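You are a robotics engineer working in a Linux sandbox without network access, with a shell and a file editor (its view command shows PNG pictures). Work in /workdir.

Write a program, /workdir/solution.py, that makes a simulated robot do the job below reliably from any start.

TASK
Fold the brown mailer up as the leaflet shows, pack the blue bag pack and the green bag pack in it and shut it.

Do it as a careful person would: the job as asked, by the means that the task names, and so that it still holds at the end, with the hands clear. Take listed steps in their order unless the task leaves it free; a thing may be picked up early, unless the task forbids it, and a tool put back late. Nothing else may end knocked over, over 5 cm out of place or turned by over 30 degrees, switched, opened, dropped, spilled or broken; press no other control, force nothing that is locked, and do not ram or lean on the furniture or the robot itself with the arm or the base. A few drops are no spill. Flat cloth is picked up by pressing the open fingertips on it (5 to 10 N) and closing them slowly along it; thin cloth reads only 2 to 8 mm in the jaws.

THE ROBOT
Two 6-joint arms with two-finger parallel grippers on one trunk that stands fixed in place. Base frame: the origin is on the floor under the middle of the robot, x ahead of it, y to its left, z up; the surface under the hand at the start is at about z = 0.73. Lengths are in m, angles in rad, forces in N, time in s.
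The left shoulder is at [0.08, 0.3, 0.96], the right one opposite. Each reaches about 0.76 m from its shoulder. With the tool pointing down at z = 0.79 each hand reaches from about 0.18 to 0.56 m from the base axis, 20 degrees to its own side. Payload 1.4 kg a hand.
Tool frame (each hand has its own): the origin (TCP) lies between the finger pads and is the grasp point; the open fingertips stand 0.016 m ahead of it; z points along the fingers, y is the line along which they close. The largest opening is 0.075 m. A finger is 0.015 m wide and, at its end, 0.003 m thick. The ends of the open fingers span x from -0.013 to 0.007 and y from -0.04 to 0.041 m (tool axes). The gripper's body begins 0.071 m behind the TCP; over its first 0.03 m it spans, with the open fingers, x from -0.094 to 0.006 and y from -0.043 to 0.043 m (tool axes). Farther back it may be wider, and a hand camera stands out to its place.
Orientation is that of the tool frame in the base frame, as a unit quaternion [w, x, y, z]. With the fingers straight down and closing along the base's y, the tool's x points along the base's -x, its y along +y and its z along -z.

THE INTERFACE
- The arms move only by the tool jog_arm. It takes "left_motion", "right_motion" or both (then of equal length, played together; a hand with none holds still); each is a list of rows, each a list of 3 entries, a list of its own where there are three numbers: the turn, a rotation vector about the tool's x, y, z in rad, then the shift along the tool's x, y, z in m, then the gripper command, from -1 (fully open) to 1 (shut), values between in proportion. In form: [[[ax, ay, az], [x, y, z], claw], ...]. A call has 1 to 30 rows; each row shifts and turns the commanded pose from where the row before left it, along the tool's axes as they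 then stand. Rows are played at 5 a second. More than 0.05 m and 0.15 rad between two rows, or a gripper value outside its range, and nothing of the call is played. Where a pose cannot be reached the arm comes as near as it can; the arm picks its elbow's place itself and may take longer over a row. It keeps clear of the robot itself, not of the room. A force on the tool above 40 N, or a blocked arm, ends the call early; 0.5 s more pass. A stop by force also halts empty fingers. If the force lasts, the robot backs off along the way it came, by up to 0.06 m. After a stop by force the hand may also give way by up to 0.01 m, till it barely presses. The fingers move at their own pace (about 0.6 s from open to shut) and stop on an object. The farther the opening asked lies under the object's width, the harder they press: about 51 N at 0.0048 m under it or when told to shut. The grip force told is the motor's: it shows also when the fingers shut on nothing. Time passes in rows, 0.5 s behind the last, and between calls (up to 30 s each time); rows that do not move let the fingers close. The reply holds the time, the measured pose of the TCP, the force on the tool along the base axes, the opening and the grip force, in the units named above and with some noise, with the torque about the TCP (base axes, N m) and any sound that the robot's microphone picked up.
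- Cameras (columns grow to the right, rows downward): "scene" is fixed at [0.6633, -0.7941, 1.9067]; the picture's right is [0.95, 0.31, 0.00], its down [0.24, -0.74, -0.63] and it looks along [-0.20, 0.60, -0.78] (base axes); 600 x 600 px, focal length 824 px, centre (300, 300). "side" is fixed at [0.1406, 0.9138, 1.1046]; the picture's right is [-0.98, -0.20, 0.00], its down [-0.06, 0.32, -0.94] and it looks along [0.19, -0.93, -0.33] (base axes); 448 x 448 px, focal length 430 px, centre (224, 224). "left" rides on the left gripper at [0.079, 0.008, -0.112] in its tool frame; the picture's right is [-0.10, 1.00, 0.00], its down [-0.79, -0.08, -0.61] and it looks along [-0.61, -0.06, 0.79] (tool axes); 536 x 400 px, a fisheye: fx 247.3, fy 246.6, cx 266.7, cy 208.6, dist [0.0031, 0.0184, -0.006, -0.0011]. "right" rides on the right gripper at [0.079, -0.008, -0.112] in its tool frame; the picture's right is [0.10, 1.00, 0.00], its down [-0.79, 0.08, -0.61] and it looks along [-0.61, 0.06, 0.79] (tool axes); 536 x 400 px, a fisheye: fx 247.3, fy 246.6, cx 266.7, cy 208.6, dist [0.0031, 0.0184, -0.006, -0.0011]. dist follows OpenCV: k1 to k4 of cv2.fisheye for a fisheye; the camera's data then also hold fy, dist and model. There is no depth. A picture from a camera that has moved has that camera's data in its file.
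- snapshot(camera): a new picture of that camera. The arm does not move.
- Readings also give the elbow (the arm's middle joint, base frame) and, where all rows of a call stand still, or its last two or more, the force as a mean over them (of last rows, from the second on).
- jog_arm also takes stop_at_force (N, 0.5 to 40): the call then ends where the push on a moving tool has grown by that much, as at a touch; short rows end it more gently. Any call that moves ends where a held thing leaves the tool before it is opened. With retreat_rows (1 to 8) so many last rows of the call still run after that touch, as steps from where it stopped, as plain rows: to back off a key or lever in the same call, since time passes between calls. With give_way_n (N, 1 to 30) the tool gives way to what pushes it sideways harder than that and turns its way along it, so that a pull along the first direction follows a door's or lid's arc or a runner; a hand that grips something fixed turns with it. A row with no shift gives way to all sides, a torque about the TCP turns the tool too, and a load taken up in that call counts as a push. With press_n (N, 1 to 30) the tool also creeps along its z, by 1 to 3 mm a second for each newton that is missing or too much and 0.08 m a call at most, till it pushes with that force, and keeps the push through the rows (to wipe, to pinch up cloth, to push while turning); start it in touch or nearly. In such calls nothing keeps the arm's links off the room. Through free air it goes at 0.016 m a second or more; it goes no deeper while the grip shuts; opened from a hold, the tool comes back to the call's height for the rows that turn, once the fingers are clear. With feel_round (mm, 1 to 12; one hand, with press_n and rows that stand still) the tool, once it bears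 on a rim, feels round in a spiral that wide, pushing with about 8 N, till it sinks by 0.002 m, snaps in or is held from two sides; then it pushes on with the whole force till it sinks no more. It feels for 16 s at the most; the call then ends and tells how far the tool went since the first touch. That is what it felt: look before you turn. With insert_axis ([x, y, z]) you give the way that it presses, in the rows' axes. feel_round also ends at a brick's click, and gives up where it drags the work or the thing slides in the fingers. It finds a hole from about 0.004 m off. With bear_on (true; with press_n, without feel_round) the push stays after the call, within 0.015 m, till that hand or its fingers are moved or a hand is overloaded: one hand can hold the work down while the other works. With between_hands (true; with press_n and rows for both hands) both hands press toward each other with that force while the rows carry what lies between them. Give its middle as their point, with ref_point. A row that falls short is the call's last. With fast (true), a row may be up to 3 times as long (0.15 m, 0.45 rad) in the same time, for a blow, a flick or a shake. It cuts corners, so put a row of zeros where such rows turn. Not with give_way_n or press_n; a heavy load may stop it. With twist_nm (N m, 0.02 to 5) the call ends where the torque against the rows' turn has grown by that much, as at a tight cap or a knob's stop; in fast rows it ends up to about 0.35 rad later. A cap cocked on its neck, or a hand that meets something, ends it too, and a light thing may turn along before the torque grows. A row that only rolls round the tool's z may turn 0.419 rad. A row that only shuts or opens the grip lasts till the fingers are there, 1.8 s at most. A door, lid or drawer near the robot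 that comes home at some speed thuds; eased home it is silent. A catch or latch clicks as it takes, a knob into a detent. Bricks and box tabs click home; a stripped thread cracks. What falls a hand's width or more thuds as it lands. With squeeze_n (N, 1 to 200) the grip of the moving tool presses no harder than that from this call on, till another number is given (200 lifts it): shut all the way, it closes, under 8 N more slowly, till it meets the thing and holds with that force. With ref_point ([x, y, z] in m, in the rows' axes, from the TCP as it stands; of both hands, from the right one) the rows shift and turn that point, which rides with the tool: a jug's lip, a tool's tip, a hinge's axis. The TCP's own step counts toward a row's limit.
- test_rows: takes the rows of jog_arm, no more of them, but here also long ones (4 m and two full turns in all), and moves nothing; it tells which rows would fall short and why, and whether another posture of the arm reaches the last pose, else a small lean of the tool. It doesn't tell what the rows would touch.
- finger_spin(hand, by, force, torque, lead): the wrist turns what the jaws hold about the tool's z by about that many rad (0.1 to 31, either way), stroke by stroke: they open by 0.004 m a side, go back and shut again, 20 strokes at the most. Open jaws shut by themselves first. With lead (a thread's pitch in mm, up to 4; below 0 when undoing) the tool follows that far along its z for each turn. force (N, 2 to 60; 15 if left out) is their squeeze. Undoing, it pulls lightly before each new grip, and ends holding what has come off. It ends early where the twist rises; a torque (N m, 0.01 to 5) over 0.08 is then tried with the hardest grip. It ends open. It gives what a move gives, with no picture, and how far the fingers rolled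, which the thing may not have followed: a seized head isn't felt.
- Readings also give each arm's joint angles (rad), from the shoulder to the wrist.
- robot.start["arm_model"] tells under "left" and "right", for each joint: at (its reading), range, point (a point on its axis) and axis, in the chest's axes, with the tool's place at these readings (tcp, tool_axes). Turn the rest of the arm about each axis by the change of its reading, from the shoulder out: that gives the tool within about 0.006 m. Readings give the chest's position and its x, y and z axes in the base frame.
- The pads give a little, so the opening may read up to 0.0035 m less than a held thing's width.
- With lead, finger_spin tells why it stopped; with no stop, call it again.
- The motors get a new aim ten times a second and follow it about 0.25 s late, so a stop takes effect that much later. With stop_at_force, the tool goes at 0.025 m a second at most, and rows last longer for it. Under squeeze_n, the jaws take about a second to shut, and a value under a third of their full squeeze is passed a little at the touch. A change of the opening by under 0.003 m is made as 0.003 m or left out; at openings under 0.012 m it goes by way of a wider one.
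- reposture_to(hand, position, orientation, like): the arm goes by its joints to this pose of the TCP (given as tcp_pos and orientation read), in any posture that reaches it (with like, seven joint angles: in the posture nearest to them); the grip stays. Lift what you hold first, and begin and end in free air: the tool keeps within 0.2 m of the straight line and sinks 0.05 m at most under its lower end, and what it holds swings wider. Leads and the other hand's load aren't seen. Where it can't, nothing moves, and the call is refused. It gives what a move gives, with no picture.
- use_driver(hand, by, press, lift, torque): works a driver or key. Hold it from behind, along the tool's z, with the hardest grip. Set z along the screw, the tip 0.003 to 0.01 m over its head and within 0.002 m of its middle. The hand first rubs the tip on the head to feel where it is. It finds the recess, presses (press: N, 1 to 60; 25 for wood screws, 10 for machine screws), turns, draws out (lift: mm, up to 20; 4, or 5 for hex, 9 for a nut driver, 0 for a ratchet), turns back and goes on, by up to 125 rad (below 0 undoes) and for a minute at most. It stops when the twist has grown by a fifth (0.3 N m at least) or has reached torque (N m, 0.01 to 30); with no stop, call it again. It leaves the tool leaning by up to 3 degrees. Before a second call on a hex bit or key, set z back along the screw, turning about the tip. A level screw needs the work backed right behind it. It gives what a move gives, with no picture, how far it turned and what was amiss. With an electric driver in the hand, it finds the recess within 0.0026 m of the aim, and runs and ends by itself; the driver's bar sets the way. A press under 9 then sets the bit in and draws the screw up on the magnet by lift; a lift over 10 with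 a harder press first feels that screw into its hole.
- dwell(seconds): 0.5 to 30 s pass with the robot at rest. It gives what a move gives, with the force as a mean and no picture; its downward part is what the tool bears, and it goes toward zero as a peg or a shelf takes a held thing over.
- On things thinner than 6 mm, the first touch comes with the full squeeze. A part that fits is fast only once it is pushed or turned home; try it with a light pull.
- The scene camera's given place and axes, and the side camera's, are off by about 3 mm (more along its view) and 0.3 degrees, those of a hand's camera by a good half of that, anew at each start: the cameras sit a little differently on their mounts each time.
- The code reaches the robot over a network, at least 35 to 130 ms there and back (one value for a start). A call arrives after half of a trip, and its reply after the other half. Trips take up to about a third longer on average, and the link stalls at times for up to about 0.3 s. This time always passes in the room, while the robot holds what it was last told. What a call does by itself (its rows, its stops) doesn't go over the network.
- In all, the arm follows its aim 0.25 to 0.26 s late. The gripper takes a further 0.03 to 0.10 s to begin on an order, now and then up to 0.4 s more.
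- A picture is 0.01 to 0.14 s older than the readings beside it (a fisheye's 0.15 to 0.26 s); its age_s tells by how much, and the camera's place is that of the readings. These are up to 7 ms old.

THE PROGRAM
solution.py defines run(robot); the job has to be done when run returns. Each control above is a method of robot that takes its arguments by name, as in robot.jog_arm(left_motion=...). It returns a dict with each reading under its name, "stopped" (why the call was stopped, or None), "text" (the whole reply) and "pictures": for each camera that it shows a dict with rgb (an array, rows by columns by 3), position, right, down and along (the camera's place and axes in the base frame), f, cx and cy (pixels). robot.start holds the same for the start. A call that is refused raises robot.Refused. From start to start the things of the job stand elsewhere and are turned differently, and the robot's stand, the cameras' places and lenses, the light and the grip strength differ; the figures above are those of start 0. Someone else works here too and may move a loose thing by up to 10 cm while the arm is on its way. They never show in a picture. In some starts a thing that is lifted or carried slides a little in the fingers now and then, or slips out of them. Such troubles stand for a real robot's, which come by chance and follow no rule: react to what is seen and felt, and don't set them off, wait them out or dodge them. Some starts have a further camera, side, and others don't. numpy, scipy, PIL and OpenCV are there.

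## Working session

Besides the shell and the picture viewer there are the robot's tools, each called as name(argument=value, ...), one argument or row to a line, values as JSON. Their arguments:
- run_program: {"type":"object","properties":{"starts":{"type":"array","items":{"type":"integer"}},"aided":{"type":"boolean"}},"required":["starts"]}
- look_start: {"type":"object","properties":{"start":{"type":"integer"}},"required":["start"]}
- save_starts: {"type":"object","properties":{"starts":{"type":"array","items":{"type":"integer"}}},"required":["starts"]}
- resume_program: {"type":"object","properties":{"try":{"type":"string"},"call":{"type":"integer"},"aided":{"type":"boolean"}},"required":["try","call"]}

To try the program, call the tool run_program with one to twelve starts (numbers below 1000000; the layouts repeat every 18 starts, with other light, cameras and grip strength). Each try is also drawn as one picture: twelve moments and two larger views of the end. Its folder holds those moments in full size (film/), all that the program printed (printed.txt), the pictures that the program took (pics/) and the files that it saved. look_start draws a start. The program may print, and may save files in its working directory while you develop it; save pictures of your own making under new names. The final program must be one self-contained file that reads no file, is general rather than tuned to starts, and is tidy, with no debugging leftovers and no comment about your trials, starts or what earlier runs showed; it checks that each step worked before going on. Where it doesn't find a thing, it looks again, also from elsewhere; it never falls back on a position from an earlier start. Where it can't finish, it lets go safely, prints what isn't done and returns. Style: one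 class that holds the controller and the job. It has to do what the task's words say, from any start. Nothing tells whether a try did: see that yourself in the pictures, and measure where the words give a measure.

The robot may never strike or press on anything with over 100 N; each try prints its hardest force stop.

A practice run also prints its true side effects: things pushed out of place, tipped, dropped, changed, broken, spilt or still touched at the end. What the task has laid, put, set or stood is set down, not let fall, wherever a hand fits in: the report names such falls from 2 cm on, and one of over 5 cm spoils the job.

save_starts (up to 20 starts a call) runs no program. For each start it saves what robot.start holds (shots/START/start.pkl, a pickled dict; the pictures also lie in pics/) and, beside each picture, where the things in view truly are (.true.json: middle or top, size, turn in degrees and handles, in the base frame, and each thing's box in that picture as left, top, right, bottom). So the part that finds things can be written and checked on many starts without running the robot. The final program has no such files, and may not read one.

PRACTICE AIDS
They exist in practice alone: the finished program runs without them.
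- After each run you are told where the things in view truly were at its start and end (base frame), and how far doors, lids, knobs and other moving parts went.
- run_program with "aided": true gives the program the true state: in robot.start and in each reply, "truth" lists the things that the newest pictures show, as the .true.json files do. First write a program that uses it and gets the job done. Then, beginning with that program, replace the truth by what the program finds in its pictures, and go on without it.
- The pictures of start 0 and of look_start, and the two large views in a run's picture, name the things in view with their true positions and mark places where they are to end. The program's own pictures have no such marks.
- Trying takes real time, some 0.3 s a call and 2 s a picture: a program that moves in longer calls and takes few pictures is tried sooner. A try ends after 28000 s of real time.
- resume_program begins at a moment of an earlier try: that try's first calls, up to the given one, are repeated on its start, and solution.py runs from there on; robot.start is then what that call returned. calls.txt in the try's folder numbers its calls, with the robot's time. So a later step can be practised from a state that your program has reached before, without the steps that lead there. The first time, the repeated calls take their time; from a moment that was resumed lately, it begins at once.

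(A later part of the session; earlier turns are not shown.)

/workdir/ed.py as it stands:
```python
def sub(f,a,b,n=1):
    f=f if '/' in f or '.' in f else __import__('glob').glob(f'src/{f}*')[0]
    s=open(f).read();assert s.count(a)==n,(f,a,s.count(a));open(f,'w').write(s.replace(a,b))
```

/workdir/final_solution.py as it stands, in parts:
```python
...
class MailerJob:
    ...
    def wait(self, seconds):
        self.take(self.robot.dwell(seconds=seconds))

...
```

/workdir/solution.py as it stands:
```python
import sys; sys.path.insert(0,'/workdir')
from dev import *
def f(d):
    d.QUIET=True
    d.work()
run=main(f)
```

run_program(
  starts=[93,95,81,86,87,88,89,90],
  aided=true,
)

```text
start 93: the program ran to its end; ended at 1319 s after 550 calls; force stops 0; side effects: none; picture: runs/118_start93/film.png
truly, at the start (base frame, m): brown mailer middle [0.485, -0.023, 0.731], turned -90.0 degrees; blue bag pack middle [0.484, 0.349, 0.738], turned 135.0 degrees; brown mailer inside top [0.489, -0.023, 0.733], turned -90.0 degrees; green bag pack middle [0.613, -0.371, 0.738], turned -159.0 degrees; brown mailer left front ear middle [0.404, 0.091, 0.731], turned to -0.0 degrees (shut 90.0, open 0.0); brown mailer front wall middle [0.402, -0.023, 0.731], turned to 0.0 degrees (shut 90.0, open 0.0); brown mailer left outer wall middle [0.486, 0.1, 0.731], turned to -0.0 degrees (shut 90.0, open 0.0); brown mailer left wall top middle [0.486, 0.133, 0.731], turned to 0.0 degrees (shut 90.0, open 0.0); brown mailer left inner wall middle [0.486, 0.165, 0.731], turned to 0.0 degrees (shut 90.0, open 0.0); brown mailer left back ear middle [0.568, 0.09, 0.731], turned to 0.0 degrees (shut 90.0, open 0.0); brown mailer right front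 ear middle [0.403, -0.137, 0.731], turned to -0.0 degrees (shut 90.0, open 0.0); brown mailer back wall middle [0.569, -0.023, 0.731], turned to -0.0 degrees (shut 90.0, open 0.0); brown mailer right outer wall middle [0.485, -0.146, 0.731], turned to -0.0 degrees (shut 90.0, open 0.0); brown mailer right wall top middle [0.485, -0.179, 0.731], turned to 0.0 degrees (shut 90.0, open 0.0); brown mailer left lid wing middle [0.652, 0.08, 0.731], turned to 0.0 degrees (shut 90.0, open 0.0); brown mailer right back ear middle [0.567, -0.137, 0.731], turned to 0.0 degrees (shut 90.0, open 0.0)
truly, at the end (base frame, m): brown mailer middle [0.451, -0.054, 0.731], turned 3.0 degrees; blue bag pack middle [0.444, -0.045, 0.741], turned -177.0 degrees; brown mailer inside top [0.451, -0.05, 0.733], turned 3.0 degrees; green bag pack middle [0.445, -0.037, 0.758], turned 3.0 degrees; brown mailer tuck flap middle [0.452, -0.078, 0.866], turned to 87.8 degrees (shut 90.0, open 0.0); brown mailer left front ear middle [0.363, -0.089, 0.76], turned to 89.5 degrees (shut 90.0, open 0.0); brown mailer front wall middle [0.454, -0.108, 0.761], turned to 89.9 degrees (shut 90.0, open 0.0); brown mailer left lid wing middle [0.371, -0.05, 0.824], turned to 96.0 degrees (shut 90.0, open 0.0); brown mailer left wall top middle [0.361, -0.058, 0.791], turned to 81.3 degrees (shut 90.0, open 0.0); brown mailer left outer wall middle [0.358, -0.058, 0.761], turned to 89.6 degrees (shut 90.0, open 0.0); brown mailer left inner wall middle [0.365, -0.058, 0.763], turned to 97.9 degrees (shut 90.0, open 0.0); brown mailer lid middle [0.45, -0.028, 0.835], turned to 32.1 degrees (shut 90.0, open 0.0); brown mailer left back ear middle [0.36, -0.028, 0.76], turned to 89.5 degrees (shut 90.0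, open 0.0); brown mailer right front ear middle [0.543, -0.079, 0.76], turned to 89.5 degrees (shut 90.0, open 0.0); brown mailer right lid wing middle [0.53, -0.042, 0.824], turned to 95.8 degrees (shut 90.0, open 0.0); brown mailer right wall top middle [0.541, -0.049, 0.791], turned to 80.8 degrees (shut 90.0, open 0.0)
truly, parts that move: brown mailer left front ear turns from 90 (shut) to 0 (open) degrees: -0 at the start, -18.9 to 152 on the way, 89.5 at the end; brown mailer front wall turns from 90 (shut) to 0 (open) degrees: 0 at the start, 0 to 144.8 on the way, 89.9 at the end; brown mailer left outer wall turns from 90 (shut) to 0 (open) degrees: -0 at the start, -0 to 90.4 on the way, 89.6 at the end; brown mailer left wall top turns from 90 (shut) to 0 (open) degrees: 0 at the start, 0 to 95.8 on the way, 81.3 at the end; brown mailer left inner wall turns from 90 (shut) to 0 (open) degrees: 0 at the start, 0 to 106.8 on the way, 97.9 at the end; brown mailer left back ear turns from 90 (shut) to 0 (open) degrees: 0 at the start, -14.5 to 151.6 on the way, 89.5 at the end; brown mailer right front ear turns from 90 (shut) to 0 (open) degrees: -0 at the start, -18.9 to 153.1 on the way, 89.5 at the end; brown mailer back wall turns from 90 (shut) to 0 (open) degrees: -0 at the start, -0 to 148.5 on the way, 90 at the end
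Setback: the tuck flap does not pass inside the front wall.
Setback: the tuck flap does not pass inside the front wall.
Setback: the tuck flap does not pass inside the front wall.
Setback: the tuck flap does not pass inside the front wall.
Setback: the tuck flap does not pass inside the front wall.
Stopped, because a panel does not stay folded. Not done: shut the lid.

start 95: the program ran to its end; ended at 1339 s after 570 calls; force stops 1, the hardest at 40 N; side effects: none; picture: runs/118_start95/film.png
truly, at the start (base frame, m): brown mailer middle [0.353, 0.128, 0.731], turned 142.0 degrees; blue bag pack middle [0.431, 0.421, 0.738], turned 2.0 degrees; brown mailer inside top [0.35, 0.125, 0.733], turned 142.0 degrees; green bag pack middle [0.402, -0.294, 0.738], turned 122.0 degrees; brown mailer right front ear middle [0.315, 0.263, 0.731], turned to -0.0 degrees (shut 90.0, open 0.0); brown mailer right outer wall middle [0.256, 0.204, 0.731], turned to -0.0 degrees (shut 90.0, open 0.0); brown mailer front wall middle [0.404, 0.193, 0.731], turned to 0.0 degrees (shut 90.0, open 0.0); brown mailer right wall top middle [0.23, 0.225, 0.731], turned to -0.0 degrees (shut 90.0, open 0.0); brown mailer right inner wall middle [0.205, 0.245, 0.731], turned to -0.0 degrees (shut 90.0, open 0.0); brown mailer right back ear middle [0.213, 0.134, 0.731], turned to 0.0 degrees (shut 90.0, open 0.0); brown mailer left front ear middle [0.493, 0.122, 0.731], turned to -0.0 degrees (shut 90.0, open 0.0); brown mailer back wall middle [0.301, 0.063, 0.731], turned to -0.0 degrees (shut 90.0, open 0.0); brown mailer left outer wall middle [0.449, 0.052, 0.731], turned to -0.0 degrees (shut 90.0, open 0.0); brown mailer right lid wing middle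 [0.169, 0.062, 0.731], turned to -0.0 degrees (shut 90.0, open 0.0); brown mailer left wall top middle [0.475, 0.032, 0.731], turned to 0.0 degrees (shut 90.0, open 0.0); brown mailer left back ear middle [0.391, -0.007, 0.731], turned to 0.0 degrees (shut 90.0, open 0.0)
truly, at the end (base frame, m): brown mailer middle [0.395, -0.083, 0.731], turned -21.0 degrees; blue bag pack middle [0.395, -0.074, 0.741], turned -22.0 degrees; brown mailer inside top [0.396, -0.079, 0.733], turned -21.0 degrees; green bag pack middle [0.402, -0.066, 0.758], turned -22.0 degrees; brown mailer tuck flap middle [0.386, -0.105, 0.875], turned to 72.8 degrees (shut 90.0, open 0.0); brown mailer front wall middle [0.376, -0.134, 0.761], turned to 90.0 degrees (shut 90.0, open 0.0); brown mailer right front ear middle [0.468, -0.143, 0.76], turned to 89.5 degrees (shut 90.0, open 0.0); brown mailer right lid wing middle [0.472, -0.103, 0.826], turned to 95.9 degrees (shut 90.0, open 0.0); brown mailer right wall top middle [0.479, -0.115, 0.791], turned to 81.1 degrees (shut 90.0, open 0.0); brown mailer left front ear middle [0.3, -0.08, 0.76], turned to 89.5 degrees (shut 90.0, open 0.0); brown mailer left lid wing middle [0.323, -0.047, 0.826], turned to 95.9 degrees (shut 90.0, open 0.0); brown mailer lid middle [0.404, -0.057, 0.836], turned to 29.9 degrees (shut 90.0, open 0.0); brown mailer right inner wall middle [0.475, -0.114, 0.763], turned to 98.2 degrees (shut 90.0, open 0.0); brown mailer left wall top middle [0.31, -0.052, 0.791], turned to 81.4 degrees (shut 90.0, open 0.0); brown mailer right outer wall middle [0.482, -0.116, 0.761], turned to 89.6 degrees (shut 90.0, open 0.0); brown mailer left inner wall middle [0.314, -0.053, 0.763], turned to 97.8 degrees (shut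 90.0, open 0.0)
truly, parts that move: brown mailer right front ear turns from 90 (shut) to 0 (open) degrees: -0 at the start, -20.8 to 155.8 on the way, 89.5 at the end; brown mailer right outer wall turns from 90 (shut) to 0 (open) degrees: -0 at the start, -0 to 90.4 on the way, 89.6 at the end; brown mailer front wall turns from 90 (shut) to 0 (open) degrees: 0 at the start, 0 to 145.5 on the way, 90 at the end; brown mailer right wall top turns from 90 (shut) to 0 (open) degrees: -0 at the start, -0 to 96.8 on the way, 81.1 at the end; brown mailer right inner wall turns from 90 (shut) to 0 (open) degrees: -0 at the start, -0 to 109.9 on the way, 98.2 at the end; brown mailer right back ear turns from 90 (shut) to 0 (open) degrees: 0 at the start, -25.1 to 149.5 on the way, 89.5 at the end; brown mailer left front ear turns from 90 (shut) to 0 (open) degrees: -0 at the start, -20.8 to 157.3 on the way, 89.5 at the end; brown mailer back wall turns from 90 (shut) to 0 (open) degrees: -0 at the start, -0.1 to 148.3 on the way, 90.1 at the end
Setback: stopped in row 21 (right hand): the force on the tool passed its limit at 40 N (the readings are from after the stop).
Setback: the tuck flap does not pass inside the front wall.
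Setback: the tuck flap does not pass inside the front wall.
Setback: the tuck flap does not pass inside the front wall.
Setback: the tuck flap does not pass inside the front wall.
Setback: the tuck flap does not pass inside the front wall.
Stopped, because a panel does not stay folded. Not done: shut the lid.

start 81: the program ran to its end; ended at 1291 s after 526 calls; force stops 0; side effects: none; picture: runs/118_start81/film.png
truly, at the start (base frame, m): brown mailer middle [0.533, -0.047, 0.731], turned 47.0 degrees; blue bag pack middle [0.489, 0.256, 0.738], turned -22.0 degrees; brown mailer inside top [0.53, -0.045, 0.733], turned 47.0 degrees; green bag pack middle [0.354, -0.359, 0.738], turned 30.0 degrees; brown mailer left inner wall middle [0.406, -0.186, 0.731], turned to 0.0 degrees (shut 90.0, open 0.0); brown mailer left back ear middle [0.396, -0.076, 0.731], turned to 0.0 degrees (shut 90.0, open 0.0); brown mailer left wall top middle [0.427, -0.162, 0.731], turned to 0.0 degrees (shut 90.0, open 0.0); brown mailer left lid wing middle [0.341, -0.011, 0.731], turned to 0.0 degrees (shut 90.0, open 0.0); brown mailer left outer wall middle [0.45, -0.138, 0.731], turned to -0.0 degrees (shut 90.0, open 0.0); brown mailer left front ear middle [0.516, -0.187, 0.731], turned to -0.0 degrees (shut 90.0, open 0.0); brown mailer back wall middle [0.471, 0.009, 0.731], turned to -0.0 degrees (shut 90.0, open 0.0); brown mailer lid middle [0.411, 0.065, 0.731], turned to -0.0 degrees (shut 90.0, open 0.0); brown mailer tuck flap middle [0.354, 0.117, 0.731], turned to -0.0 degrees (shut 90.0, open 0.0); brown mailer front wall middle [0.594, -0.104, 0.731], turned to 0.0 degrees (shut 90.0, open 0.0); brown mailer right lid wing middle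 [0.481, 0.141, 0.731], turned to 0.0 degrees (shut 90.0, open 0.0); brown mailer right back ear middle [0.549, 0.092, 0.731], turned to 0.0 degrees (shut 90.0, open 0.0)
truly, at the end (base frame, m): brown mailer middle [0.445, -0.008, 0.731], turned 12.0 degrees; blue bag pack middle [0.442, 0.012, 0.741], turned 14.0 degrees; brown mailer inside top [0.444, -0.004, 0.733], turned 12.0 degrees; green bag pack middle [0.444, 0.017, 0.758], turned -168.0 degrees; brown mailer left front ear middle [0.363, -0.056, 0.76], turned to 89.5 degrees (shut 90.0, open 0.0); brown mailer left wall top middle [0.357, -0.026, 0.791], turned to 81.2 degrees (shut 90.0, open 0.0); brown mailer left lid wing middle [0.364, -0.013, 0.829], turned to 95.9 degrees (shut 90.0, open 0.0); brown mailer tuck flap middle [0.448, -0.024, 0.878], turned to 80.2 degrees (shut 90.0, open 0.0); brown mailer front wall middle [0.456, -0.061, 0.761], turned to 90.0 degrees (shut 90.0, open 0.0); brown mailer left outer wall middle [0.353, -0.027, 0.761], turned to 89.6 degrees (shut 90.0, open 0.0); brown mailer left inner wall middle [0.36, -0.026, 0.763], turned to 98.0 degrees (shut 90.0, open 0.0); brown mailer lid middle [0.438, 0.023, 0.838], turned to 25.5 degrees (shut 90.0, open 0.0); brown mailer back wall middle [0.434, 0.045, 0.761], turned to 90.0 degrees (shut 90.0, open 0.0); brown mailer left back ear middle [0.35, 0.003, 0.76], turned to 89.5 degrees (shut 90.0, open 0.0); brown mailer right lid wing middle [0.521, 0.02, 0.829], turned to 95.9 degrees (shut 90.0, open 0.0); brown mailer right back ear middle [0.527, 0.04, 0.76], turned to 89.5 degrees (shut 90.0, open 0.0)
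truly, parts that move: brown mailer left inner wall turns from 90 (shut) to 0 (open) degrees: 0 at the start, 0 to 107.6 on the way, 98 at the end; brown mailer left back ear turns from 90 (shut) to 0 (open) degrees: 0 at the start, -27.7 to 151.8 on the way, 89.5 at the end; brown mailer left wall top turns from 90 (shut) to 0 (open) degrees: 0 at the start, 0 to 96.4 on the way, 81.2 at the end; brown mailer left lid wing turns from 90 (shut) to 0 (open) degrees: 0 at the start, -5.2 to 172 on the way, 95.9 at the end; brown mailer left outer wall turns from 90 (shut) to 0 (open) degrees: -0 at the start, -0 to 90.4 on the way, 89.6 at the end; brown mailer left front ear turns from 90 (shut) to 0 (open) degrees: -0 at the start, -18.1 to 151.4 on the way, 89.5 at the end; brown mailer back wall turns from 90 (shut) to 0 (open) degrees: -0 at the start, -0 to 149.2 on the way, 90 at the end; brown mailer lid turns from 90 (shut) to 0 (open) degrees: -0 at the start, -4 to 56.5 on the way, 25.5 at the end
Setback: the tuck flap does not pass inside the front wall.
Setback: the tuck flap does not pass inside the front wall.
Setback: the tuck flap does not pass inside the front wall.
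Setback: the tuck flap does not pass inside the front wall.
Setback: the tuck flap does not pass inside the front wall.
Stopped, because a panel does not stay folded. Not done: shut the lid.

start 86: the program ran to its end; ended at 1303 s after 518 calls; force stops 0; side effects: none; picture: runs/118_start86/film.png
truly, at the start (base frame, m): brown mailer middle [0.445, -0.003, 0.731], turned -71.0 degrees; blue bag pack middle [0.562, 0.377, 0.738], turned 42.0 degrees; brown mailer inside top [0.449, -0.002, 0.733], turned -71.0 degrees; green bag pack middle [0.608, -0.293, 0.738], turned 153.0 degrees; brown mailer left front ear middle [0.33, 0.077, 0.731], turned to -0.0 degrees (shut 90.0, open 0.0); brown mailer left inner wall middle [0.383, 0.175, 0.731], turned to 0.0 degrees (shut 90.0, open 0.0); brown mailer left wall top middle [0.393, 0.144, 0.731], turned to 0.0 degrees (shut 90.0, open 0.0); brown mailer left outer wall middle [0.404, 0.113, 0.731], turned to -0.0 degrees (shut 90.0, open 0.0); brown mailer left back ear middle [0.485, 0.132, 0.731], turned to 0.0 degrees (shut 90.0, open 0.0); brown mailer front wall middle [0.366, -0.03, 0.731], turned to 0.0 degrees (shut 90.0, open 0.0); brown mailer back wall middle [0.524, 0.025, 0.731], turned to -0.0 degrees (shut 90.0, open 0.0); brown mailer left lid wing middle [0.567, 0.15, 0.731], turned to 0.0 degrees (shut 90.0, open 0.0); brown mailer right front ear middle [0.405, -0.137, 0.731], turned to -0.0 degrees (shut 90.0, open 0.0); brown mailer lid middle [0.601, 0.052, 0.731], turned to -0.0 degrees (shut 90.0, open 0.0); brown mailer right outer wall middle [0.486, -0.119, 0.731], turned to -0.0 degrees (shut 90.0, open 0.0); brown mailer right back ear middle [0.56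, -0.083, 0.731], turned to 0.0 degrees (shut 90.0, open 0.0)
truly, at the end (base frame, m): brown mailer middle [0.434, 0.01, 0.731], turned 0.0 degrees; blue bag pack middle [0.433, 0.018, 0.741], turned 0.0 degrees; brown mailer inside top [0.434, 0.014, 0.733], turned 0.0 degrees; green bag pack middle [0.44, 0.026, 0.758], turned 2.0 degrees; brown mailer lid middle [0.434, 0.038, 0.836], turned to 30.5 degrees (shut 90.0, open 0.0); brown mailer back wall middle [0.434, 0.064, 0.761], turned to 89.9 degrees (shut 90.0, open 0.0); brown mailer left lid wing middle [0.354, 0.019, 0.825], turned to 96.2 degrees (shut 90.0, open 0.0); brown mailer left back ear middle [0.344, 0.041, 0.76], turned to 89.5 degrees (shut 90.0, open 0.0); brown mailer tuck flap middle [0.434, -0.011, 0.867], turned to 91.2 degrees (shut 90.0, open 0.0); brown mailer front wall middle [0.434, -0.044, 0.761], turned to 89.9 degrees (shut 90.0, open 0.0); brown mailer left front ear middle [0.344, -0.02, 0.76], turned to 89.5 degrees (shut 90.0, open 0.0); brown mailer left wall top middle [0.344, 0.01, 0.791], turned to 80.7 degrees (shut 90.0, open 0.0); brown mailer left inner wall middle [0.348, 0.01, 0.763], turned to 98.5 degrees (shut 90.0, open 0.0); brown mailer left outer wall middle [0.341, 0.01, 0.761], turned to 89.6 degrees (shut 90.0, open 0.0); brown mailer right lid wing middle [0.514, 0.019, 0.825], turned to 96.2 degrees (shut 90.0, open 0.0); brown mailer right back ear middle [0.524, 0.04, 0.76], turned to 89.5 degrees (shut 90.0, open 0.0)
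truly, parts that move: brown mailer left front ear turns from 90 (shut) to 0 (open) degrees: -0 at the start, -18.9 to 153.9 on the way, 89.5 at the end; brown mailer left inner wall turns from 90 (shut) to 0 (open) degrees: 0 at the start, 0 to 108.9 on the way, 98.5 at the end; brown mailer left wall top turns from 90 (shut) to 0 (open) degrees: 0 at the start, 0 to 96.2 on the way, 80.7 at the end; brown mailer left outer wall turns from 90 (shut) to 0 (open) degrees: -0 at the start, -0 to 90.5 on the way, 89.6 at the end; brown mailer left back ear turns from 90 (shut) to 0 (open) degrees: 0 at the start, -26.9 to 151.7 on the way, 89.5 at the end; brown mailer front wall turns from 90 (shut) to 0 (open) degrees: 0 at the start, 0 to 144.8 on the way, 89.9 at the end; brown mailer back wall turns from 90 (shut) to 0 (open) degrees: -0 at the start, -0 to 148.6 on the way, 89.9 at the end; brown mailer left lid wing turns from 90 (shut) to 0 (open) degrees: 0 at the start, -7.5 to 172 on the way, 96.2 at the end
Setback: the tuck flap does not pass inside the front wall.
Setback: the tuck flap does not pass inside the front wall.
Setback: the tuck flap does not pass inside the front wall.
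Setback: the tuck flap does not pass inside the front wall.
Setback: the tuck flap does not pass inside the front wall.
Stopped, because a panel does not stay folded. Not done: shut the lid.

start 87: the program ran to its end; ended at 1266 s after 538 calls; force stops 0; side effects: none; picture: runs/118_start87/film.png
truly, at the start (base frame, m): brown mailer middle [0.39, 0.056, 0.731], turned -104.0 degrees; blue bag pack middle [0.593, 0.278, 0.738], turned 113.0 degrees; brown mailer inside top [0.394, 0.055, 0.733], turned -104.0 degrees; green bag pack middle [0.508, -0.186, 0.738], turned 145.0 degrees; brown mailer left inner wall middle [0.434, 0.239, 0.731], turned to 0.0 degrees (shut 90.0, open 0.0); brown mailer left front ear middle [0.337, 0.186, 0.731], turned to -0.0 degrees (shut 90.0, open 0.0); brown mailer left wall top middle [0.427, 0.208, 0.731], turned to 0.0 degrees (shut 90.0, open 0.0); brown mailer right inner wall middle [0.346, -0.127, 0.731], turned to 0.0 degrees (shut 90.0, open 0.0); brown mailer left outer wall middle [0.419, 0.176, 0.731], turned to -0.0 degrees (shut 90.0, open 0.0); brown mailer right wall top middle [0.354, -0.095, 0.731], turned to 0.0 degrees (shut 90.0, open 0.0)
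truly, at the end (base frame, m): brown mailer middle [0.42, -0.03, 0.731], turned 8.0 degrees; blue bag pack middle [0.415, -0.019, 0.741], turned -173.0 degrees; brown mailer inside top [0.42, -0.026, 0.733], turned 8.0 degrees; green bag pack middle [0.419, -0.013, 0.758], turned 6.0 degrees; brown mailer left front ear middle [0.335, -0.073, 0.76], turned to 89.5 degrees (shut 90.0, open 0.0); brown mailer tuck flap middle [0.423, -0.052, 0.868], turned to 87.5 degrees (shut 90.0, open 0.0); brown mailer front wall middle [0.428, -0.084, 0.761], turned to 90.1 degrees (shut 90.0, open 0.0); brown mailer left lid wing middle [0.34, -0.033, 0.825], turned to 95.6 degrees (shut 90.0, open 0.0); brown mailer left wall top middle [0.331, -0.043, 0.791], turned to 80.8 degrees (shut 90.0, open 0.0); brown mailer left outer wall middle [0.328, -0.043, 0.761], turned to 89.6 degrees (shut 90.0, open 0.0); brown mailer left inner wall middle [0.335, -0.042, 0.763], turned to 98.4 degrees (shut 90.0, open 0.0); brown mailer back wall middle [0.413, 0.023, 0.761], turned to 90.0 degrees (shut 90.0, open 0.0); brown mailer lid middle [0.416, -0.003, 0.836], turned to 30.6 degrees (shut 90.0, open 0.0); brown mailer left back ear middle [0.327, -0.013, 0.76], turned to 89.5 degrees (shut 90.0, open 0.0); brown mailer right front ear middle [0.514, -0.047, 0.76], turned to 89.5 degrees (shut 90.0, open 0.0); brown mailer right lid wing middle [0.498, -0.01, 0.825], turned to 95.7 degrees (shut 90.0, open 0.0)
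truly, parts that move: brown mailer left inner wall turns from 90 (shut) to 0 (open) degrees: 0 at the start, 0 to 109.7 on the way, 98.4 at the end; brown mailer left front ear turns from 90 (shut) to 0 (open) degrees: -0 at the start, -19 to 152.9 on the way, 89.5 at the end; brown mailer left wall top turns from 90 (shut) to 0 (open) degrees: 0 at the start, 0 to 95.8 on the way, 80.8 at the end; brown mailer right inner wall turns from 90 (shut) to 0 (open) degrees: 0 at the start, 0 to 111 on the way, 98.1 at the end; brown mailer left outer wall turns from 90 (shut) to 0 (open) degrees: -0 at the start, -0 to 90.4 on the way, 89.6 at the end; brown mailer right wall top turns from 90 (shut) to 0 (open) degrees: 0 at the start, 0 to 96.3 on the way, 81.1 at the end; brown mailer left back ear turns from 90 (shut) to 0 (open) degrees: 0 at the start, -14.4 to 150.7 on the way, 89.5 at the end; brown mailer front wall turns from 90 (shut) to 0 (open) degrees: 0 at the start, 0 to 144.8 on the way, 90.1 at the end
Setback: the tuck flap does not pass inside the front wall.
Setback: the tuck flap does not pass inside the front wall.
Setback: the tuck flap does not pass inside the front wall.
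Setback: the tuck flap does not pass inside the front wall.
Setback: the tuck flap does not pass inside the front wall.
Stopped, because a panel does not stay folded. Not done: shut the lid.

start 88: the program ran to its end; ended at 1347 s after 543 calls; force stops 0; side effects: none; picture: runs/118_start88/film.png
truly, at the start (base frame, m): brown mailer middle [0.508, -0.143, 0.731], turned 29.0 degrees; blue bag pack middle [0.609, 0.276, 0.738], turned 138.0 degrees; brown mailer inside top [0.506, -0.139, 0.733], turned 29.0 degrees; green bag pack middle [0.58, -0.358, 0.738], turned -87.0 degrees; brown mailer left inner wall middle [0.344, -0.235, 0.731], turned to -0.0 degrees (shut 90.0, open 0.0); brown mailer left wall top middle [0.372, -0.219, 0.731], turned to -0.0 degrees (shut 90.0, open 0.0); brown mailer left front ear middle [0.449, -0.27, 0.731], turned to -0.0 degrees (shut 90.0, open 0.0); brown mailer left outer wall middle [0.401, -0.203, 0.731], turned to -0.0 degrees (shut 90.0, open 0.0)
truly, at the end (base frame, m): brown mailer middle [0.478, -0.022, 0.785], turned 3.0 degrees; blue bag pack middle [0.48, 0.006, 0.757], turned -177.0 degrees; brown mailer inside top [0.478, -0.021, 0.781], turned 3.0 degrees; green bag pack middle [0.479, 0.039, 0.75], turned -177.0 degrees; brown mailer tuck flap middle [0.47, 0.116, 0.805], turned to 86.9 degrees (shut 90.0, open 0.0); brown mailer left lid wing middle [0.393, 0.068, 0.776], turned to 96.4 degrees (shut 90.0, open 0.0); brown mailer lid middle [0.472, 0.082, 0.757], turned to 28.8 degrees (shut 90.0, open 0.0); brown mailer left wall top middle [0.384, 0.032, 0.785], turned to 80.6 degrees (shut 90.0, open 0.0); brown mailer left front ear middle [0.386, 0.0,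 0.815], turned to 89.5 degrees (shut 90.0, open 0.0); brown mailer left outer wall middle [0.383, 0.002, 0.785], turned to 89.6 degrees (shut 90.0, open 0.0); brown mailer left inner wall middle [0.39, 0.003, 0.785], turned to 98.6 degrees (shut 90.0, open 0.0); brown mailer left back ear middle [0.386, 0.0, 0.755], turned to 89.5 degrees (shut 90.0, open 0.0); brown mailer front wall middle [0.476, 0.007, 0.839], turned to 90.7 degrees (shut 90.0, open 0.0); brown mailer right lid wing middle [0.552, 0.077, 0.776], turned to 96.3 degrees (shut 90.0, open 0.0)
truly, parts that move: brown mailer left inner wall turns from 90 (shut) to 0 (open) degrees: -0 at the start, -0 to 106.3 on the way, 98.6 at the end; brown mailer left wall top turns from 90 (shut) to 0 (open) degrees: -0 at the start, -0 to 95.6 on the way, 80.6 at the end; brown mailer left front ear turns from 90 (shut) to 0 (open) degrees: -0 at the start, -18.8 to 155.8 on the way, 89.5 at the end; brown mailer left outer wall turns from 90 (shut) to 0 (open) degrees: -0 at the start, -0.8 to 90.5 on the way, 89.6 at the end; brown mailer left back ear turns from 90 (shut) to 0 (open) degrees: 0 at the start, -27.6 to 154.7 on the way, 89.5 at the end; brown mailer front wall turns from 90 (shut) to 0 (open) degrees: 0 at the start, 0 to 144.7 on the way, 90.7 at the end; brown mailer tuck flap turns from 90 (shut) to 0 (open) degrees: -0 at the start, -1.3 to 148.3 on the way, 86.9 at the end; brown mailer left lid wing turns from 90 (shut) to 0 (open) degrees: 0 at the start, -8.7 to 172 on the way, 96.4 at the end
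Setback: the tuck flap does not pass inside the front wall.
Setback: the tuck flap does not pass inside the front wall.
Setback: the tuck flap does not pass inside the front wall.
Setback: the tuck flap does not pass inside the front wall.
Setback: the tuck flap does not pass inside the front wall.
Stopped, because a panel does not stay folded. Not done: shut the lid.

start 89: the program ran to its end; ended at 1305 s after 525 calls; force stops 0; side effects: none; picture: runs/118_start89/film.png
truly, at the start (base frame, m): brown mailer middle [0.479, 0.06, 0.731], turned -58.0 degrees; blue bag pack middle [0.535, 0.454, 0.738], turned -46.0 degrees; brown mailer inside top [0.483, 0.062, 0.733], turned -58.0 degrees; green bag pack middle [0.481, -0.231, 0.738], turned -61.0 degrees; brown mailer left inner wall middle [0.38, 0.22, 0.731], turned to 0.0 degrees (shut 90.0, open 0.0); brown mailer left wall top middle [0.397, 0.193, 0.731], turned to 0.0 degrees (shut 90.0, open 0.0); brown mailer left outer wall middle [0.415, 0.165, 0.731], turned to -0.0 degrees (shut 90.0, open 0.0); brown mailer left front ear middle [0.35, 0.114, 0.731], turned to -0.0 degrees (shut 90.0, open 0.0); brown mailer left back ear middle [0.489, 0.2, 0.731], turned to 0.0 degrees (shut 90.0, open 0.0); brown mailer front wall middle [0.409, 0.016, 0.731], turned to 0.0 degrees (shut 90.0, open 0.0); brown mailer back wall middle [0.551, 0.104, 0.731], turned to -0.0 degrees (shut 90.0, open 0.0); brown mailer left lid wing middle [0.566, 0.236, 0.731], turned to 0.0 degrees (shut 90.0, open 0.0); brown mailer lid middle [0.62, 0.147, 0.731], turned to -0.0 degrees (shut 90.0, open 0.0); brown mailer right front ear middle [0.469, -0.08, 0.731], turned to -0.0 degrees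 (shut 90.0, open 0.0); brown mailer right outer wall middle [0.544, -0.044, 0.731], turned to -0.0 degrees (shut 90.0, open 0.0); brown mailer right back ear middle [0.609, 0.007, 0.731], turned to 0.0 degrees (shut 90.0, open 0.0)
truly, at the end (base frame, m): brown mailer middle [0.468, -0.067, 0.785], turned 9.0 degrees; blue bag pack middle [0.462, -0.057, 0.761], turned 9.0 degrees; brown mailer inside top [0.468, -0.065, 0.781], turned 9.0 degrees; green bag pack middle [0.465, -0.04, 0.76], turned -171.0 degrees; brown mailer left front ear middle [0.375, -0.052, 0.816], turned to 89.5 degrees (shut 90.0, open 0.0); brown mailer left outer wall middle [0.372, -0.051, 0.785], turned to 89.6 degrees (shut 90.0, open 0.0); brown mailer left inner wall middle [0.378, -0.049, 0.785], turned to 98.2 degrees (shut 90.0, open 0.0); brown mailer left back ear middle [0.375, -0.052, 0.755], turned to 89.5 degrees (shut 90.0, open 0.0); brown mailer tuck flap middle [0.448, 0.07, 0.809], turned to 84.0 degrees (shut 90.0, open 0.0); brown mailer front wall middle [0.464, -0.038, 0.839], turned to 90.3 degrees (shut 90.0, open 0.0); brown mailer left wall top middle [0.37, -0.021, 0.785], turned to 81.0 degrees (shut 90.0, open 0.0); brown mailer left lid wing middle [0.376, 0.014, 0.777], turned to 96.1 degrees (shut 90.0, open 0.0); brown mailer back wall middle [0.464, -0.037, 0.731], turned to 90.1 degrees (shut 90.0, open 0.0); brown mailer lid middle [0.453, 0.036, 0.758], turned to 30.8 degrees (shut 90.0, open 0.0); brown mailer right front ear middle [0.553, -0.025, 0.816], turned to 89.5 degrees (shut 90.0, open 0.0); brown mailer right lid wing middle [0.533, 0.038, 0.777], turned to 96.2 degrees (shut 90.0, open 0.0)
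truly, parts that move: brown mailer left inner wall turns from 90 (shut) to 0 (open) degrees: 0 at the start, 0 to 111.7 on the way, 98.2 at the end; brown mailer left wall top turns from 90 (shut) to 0 (open) degrees: 0 at the start, 0 to 98.3 on the way, 81 at the end; brown mailer left outer wall turns from 90 (shut) to 0 (open) degrees: -0 at the start, -0 to 90.5 on the way, 89.6 at the end; brown mailer left front ear turns from 90 (shut) to 0 (open) degrees: -0 at the start, -18.3 to 154.7 on the way, 89.5 at the end; brown mailer left back ear turns from 90 (shut) to 0 (open) degrees: 0 at the start, -26.5 to 155.3 on the way, 89.5 at the end; brown mailer front wall turns from 90 (shut) to 0 (open) degrees: 0 at the start, 0 to 144.5 on the way, 90.3 at the end; brown mailer back wall turns from 90 (shut) to 0 (open) degrees: -0 at the start, -0.2 to 148.7 on the way, 90.1 at the end; brown mailer left lid wing turns from 90 (shut) to 0 (open) degrees: 0 at the start, -9.9 to 172 on the way, 96.1 at the end
Setback: the tuck flap does not pass inside the front wall.
Setback: the tuck flap does not pass inside the front wall.
Setback: the tuck flap does not pass inside the front wall.
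Setback: the tuck flap does not pass inside the front wall.
Stopped, because a panel does not stay folded. Not done: shut the lid.

start 90: the program ran to its end; ended at 1371 s after 527 calls; force stops 0; side effects: none; picture: runs/118_start90/film.png
truly, at the start (base frame, m): brown mailer middle [0.349, 0.043, 0.731], turned 68.0 degrees; blue bag pack middle [0.283, 0.397, 0.738], turned 19.0 degrees; brown mailer inside top [0.345, 0.044, 0.733], turned 68.0 degrees; green bag pack middle [0.537, -0.073, 0.738], turned 99.0 degrees; brown mailer right back ear middle [0.314, 0.179, 0.731], turned to 0.0 degrees (shut 90.0, open 0.0); brown mailer right lid wing middle [0.233, 0.2, 0.731], turned to 0.0 degrees (shut 90.0, open 0.0); brown mailer back wall middle [0.271, 0.074, 0.731], turned to -0.0 degrees (shut 90.0, open 0.0); brown mailer right outer wall middle [0.394, 0.157, 0.731], turned to -0.0 degrees (shut 90.0, open 0.0); brown mailer lid middle [0.195, 0.104, 0.731], turned to -0.0 degrees (shut 90.0, open 0.0); brown mailer right wall top middle [0.406, 0.188, 0.731], turned to 0.0 degrees (shut 90.0, open 0.0); brown mailer right inner wall middle [0.418, 0.218, 0.731], turned to 0.0 degrees (shut 90.0, open 0.0); brown mailer tuck flap middle [0.122, 0.132, 0.731], turned to -0.0 degrees (shut 90.0, open 0.0); brown mailer right front ear middle [0.467, 0.119, 0.731], turned to -0.0 degrees (shut 90.0, open 0.0); brown mailer left lid wing middle [0.157, 0.008, 0.731], turned to 0.0 degrees (shut 90.0, open 0.0); brown mailer front wall middle [0.426, 0.012, 0.731], turned to 0.0 degrees (shut 90.0, open 0.0); brown mailer left back ear middle [0.231, -0.033, 0.731], turned to 0.0 degrees (shut 90.0, open 0.0)
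truly, at the end (base frame, m): brown mailer middle [0.428, -0.135, 0.731], turned -12.0 degrees; blue bag pack middle [0.43, -0.126, 0.741], turned -12.0 degrees; brown mailer inside top [0.428, -0.131, 0.733], turned -12.0 degrees; green bag pack middle [0.435, -0.113, 0.758], turned 168.0 degrees; brown mailer tuck flap middle [0.423, -0.156, 0.868], turned to 89.3 degrees (shut 90.0, open 0.0); brown mailer front wall middle [0.416, -0.188, 0.761], turned to 89.9 degrees (shut 90.0, open 0.0); brown mailer left front ear middle [0.333, -0.146, 0.76], turned to 89.5 degrees (shut 90.0, open 0.0); brown mailer left lid wing middle [0.351, -0.11, 0.825], turned to 96.3 degrees (shut 90.0, open 0.0); brown mailer left wall top middle [0.339, -0.116, 0.791], turned to 80.5 degrees (shut 90.0, open 0.0); brown mailer left inner wall middle [0.343, -0.117, 0.763], turned to 98.7 degrees (shut 90.0, open 0.0); brown mailer left outer wall middle [0.336, -0.115, 0.761], turned to 89.6 degrees (shut 90.0, open 0.0); brown mailer lid middle [0.433, -0.108, 0.836], turned to 30.6 degrees (shut 90.0, open 0.0); brown mailer right lid wing middle [0.507, -0.143, 0.825], turned to 96.5 degrees (shut 90.0, open 0.0); brown mailer right front ear middle [0.509, -0.183, 0.76], turned to 89.5 degrees (shut 90.0, open 0.0); brown mailer right wall top middle [0.516, -0.154, 0.791], turned to 80.9 degrees (shut 90.0, open 0.0); brown mailer left back ear middle [0.346, -0.086, 0.76], turned to 89.5 degrees (shut 90.0, open 0.0)
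truly, parts that move: brown mailer right back ear turns from 90 (shut) to 0 (open) degrees: 0 at the start, -14.7 to 148.9 on the way, 89.5 at the end; brown mailer right lid wing turns from 90 (shut) to 0 (open) degrees: 0 at the start, 0 to 172 on the way, 96.5 at the end; brown mailer back wall turns from 90 (shut) to 0 (open) degrees: -0 at the start, -0 to 148.6 on the way, 89.9 at the end; brown mailer right outer wall turns from 90 (shut) to 0 (open) degrees: -0 at the start, -0 to 90.4 on the way, 89.6 at the end; brown mailer lid turns from 90 (shut) to 0 (open) degrees: -0 at the start, -4 to 57.5 on the way, 30.6 at the end; brown mailer right wall top turns from 90 (shut) to 0 (open) degrees: 0 at the start, 0 to 96.2 on the way, 80.9 at the end; brown mailer right inner wall turns from 90 (shut) to 0 (open) degrees: 0 at the start, -0.2 to 109.2 on the way, 98.3 at the end; brown mailer tuck flap turns from 90 (shut) to 0 (open) degrees: -0 at the start, -0.6 to 151.1 on the way, 89.3 at the end
Setback: the tuck flap does not pass inside the front wall.
Setback: the tuck flap does not pass inside the front wall.
Setback: the tuck flap does not pass inside the front wall.
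Setback: the tuck flap does not pass inside the front wall.
Stopped, because a panel does not stay folded. Not done: shut the lid.
```

```bash
cd /workdir && ls && diff -r src old/src_v2; grep -n "wait(" src/7_lid.py; grep -n "103" src/*.py
```

```text
M.py
__pycache__
blank.py
build.py
cams.pkl
cams.py
cmp.py
counter.txt
ctl.py
dev.py
dry.py
dry2.py
dry3.py
dry4.py
dry5.py
dry6.py
e1.py
e2.py
ears.py
ed.py
edge.py
ends_095.png
ends_108.png
ends_108_hand.png
ex.py
ex2.py
exp1.py
feas.py
fik.py
final.py
final_solution.py
fr.py
fr2.py
job.py
kin.py
lf.sh
lg.py
lg2.py
lg3.py
lg4.py
lt.sh
model.py
mont.py
off.py
old
pf.py
pics
px.py
pxs.py
runs
s1.py
s2.py
s3.py
s4.py
sc1.pkl
sc2.pkl
sets.pkl
sets2.pkl
sh.sh
shots
show.py
slip.py
slip71.png
slip71b.png
solution.py
src
start0
t1.py
t10.py
t11.py
t12.py
t13.py
t14.py
t15.py
t16.py
t17.py
t18.py
t19.py
t2.py
t20.py
t21.py
t22.py
t23.py
t24.py
t25.py
t3.py
t4.py
t5.py
t55.py
t6.py
t7.py
t8.py
t9.py
v
vis.pkl
vis.py
vis2.py
whole.py
wx.py
diff -r src/6_sides.py old/src_v2/6_sides.py
74c74
<         arc = [sweep(angle, force=1.2 + 0.6 * self.attempt) for angle in np.linspace(10, 152, 12)]
---
>         arc = [sweep(angle, force=1.2 + 0.6 * self.attempt) for angle in np.linspace(10, 142 + 6 * end, 11)]
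97,98c97
<         The front wall has to lean out a little meanwhile, or the side's top comes to rest on it.
<         A front ear that stands out over the flap keeps it down, so that ear is bent again if the flap did not rise."""
---
>         The front wall has to lean out a little meanwhile, or the side's top comes to rest on it."""
122,124d120
<         if self.attempt == 1 and self.angle['outer', hand] < 40:
<             self.fold_ear(hand, -1)
<             self.look()
diff -r src/7_lid.py old/src_v2/7_lid.py
126c126
<         self.wait(0.5)
---
>         self.wait(20)
126:        self.wait(0.5)
171:        self.wait(12)
188:        self.wait(12)
218:        self.wait(10)
232:        self.wait(20)
src/5_walls.py:102:        self.turn_blank(-70, 103)
src/5_walls.py:119:            self.turn_blank(-70, 103)
src/5_walls.py:155:        self.go({folder: [fold(145, press=7), fold(131, press=5), fold(117, press=3), fold(103, press=1), fold(89)]})
src/9_tail.py:72:            self.fold({('wing', hand): 103}, 15, self.fold_wing, hand)
```

```bash
cd /workdir && python - <<'E'
from ed import sub
sub('7_lid', "        self.wait(0.5)\n", "        self.wait(20)\n")
E
diff -r src old/src_v2; python final.py && cp final_solution.py solution.py && cp final_solution.py old/final_v3.py && rm -rf old/src_v3 && cp -r src old/src_v3 && diff solution.py old/final_v2.py; wc solution.py
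```

```text
diff -r src/6_sides.py old/src_v2/6_sides.py
74c74
<         arc = [sweep(angle, force=1.2 + 0.6 * self.attempt) for angle in np.linspace(10, 152, 12)]
---
>         arc = [sweep(angle, force=1.2 + 0.6 * self.attempt) for angle in np.linspace(10, 142 + 6 * end, 11)]
97,98c97
<         The front wall has to lean out a little meanwhile, or the side's top comes to rest on it.
<         A front ear that stands out over the flap keeps it down, so that ear is bent again if the flap did not rise."""
---
>         The front wall has to lean out a little meanwhile, or the side's top comes to rest on it."""
122,124d120
<         if self.attempt == 1 and self.angle['outer', hand] < 40:
<             self.fold_ear(hand, -1)
<             self.look()
never called {'run', '__init__'}
undefined set()
unused globals set()
1595 lines, longest 124
1197c1197
<         arc = [sweep(angle, force=1.2 + 0.6 * self.attempt) for angle in np.linspace(10, 152, 12)]
---
>         arc = [sweep(angle, force=1.2 + 0.6 * self.attempt) for angle in np.linspace(10, 142 + 6 * end, 11)]
1218,1219c1218
<         The front wall has to lean out a little meanwhile, or the side's top comes to rest on it.
<         A front ear that stands out over the flap keeps it down, so that ear is bent again if the flap did not rise."""
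---
>         The front wall has to lean out a little meanwhile, or the side's top comes to rest on it."""
1243,1245d1241
<         if self.attempt == 1 and self.angle['outer', hand] < 40:
<             self.fold_ear(hand, -1)
<             self.look()
 1595 10462 86622 solution.py
```

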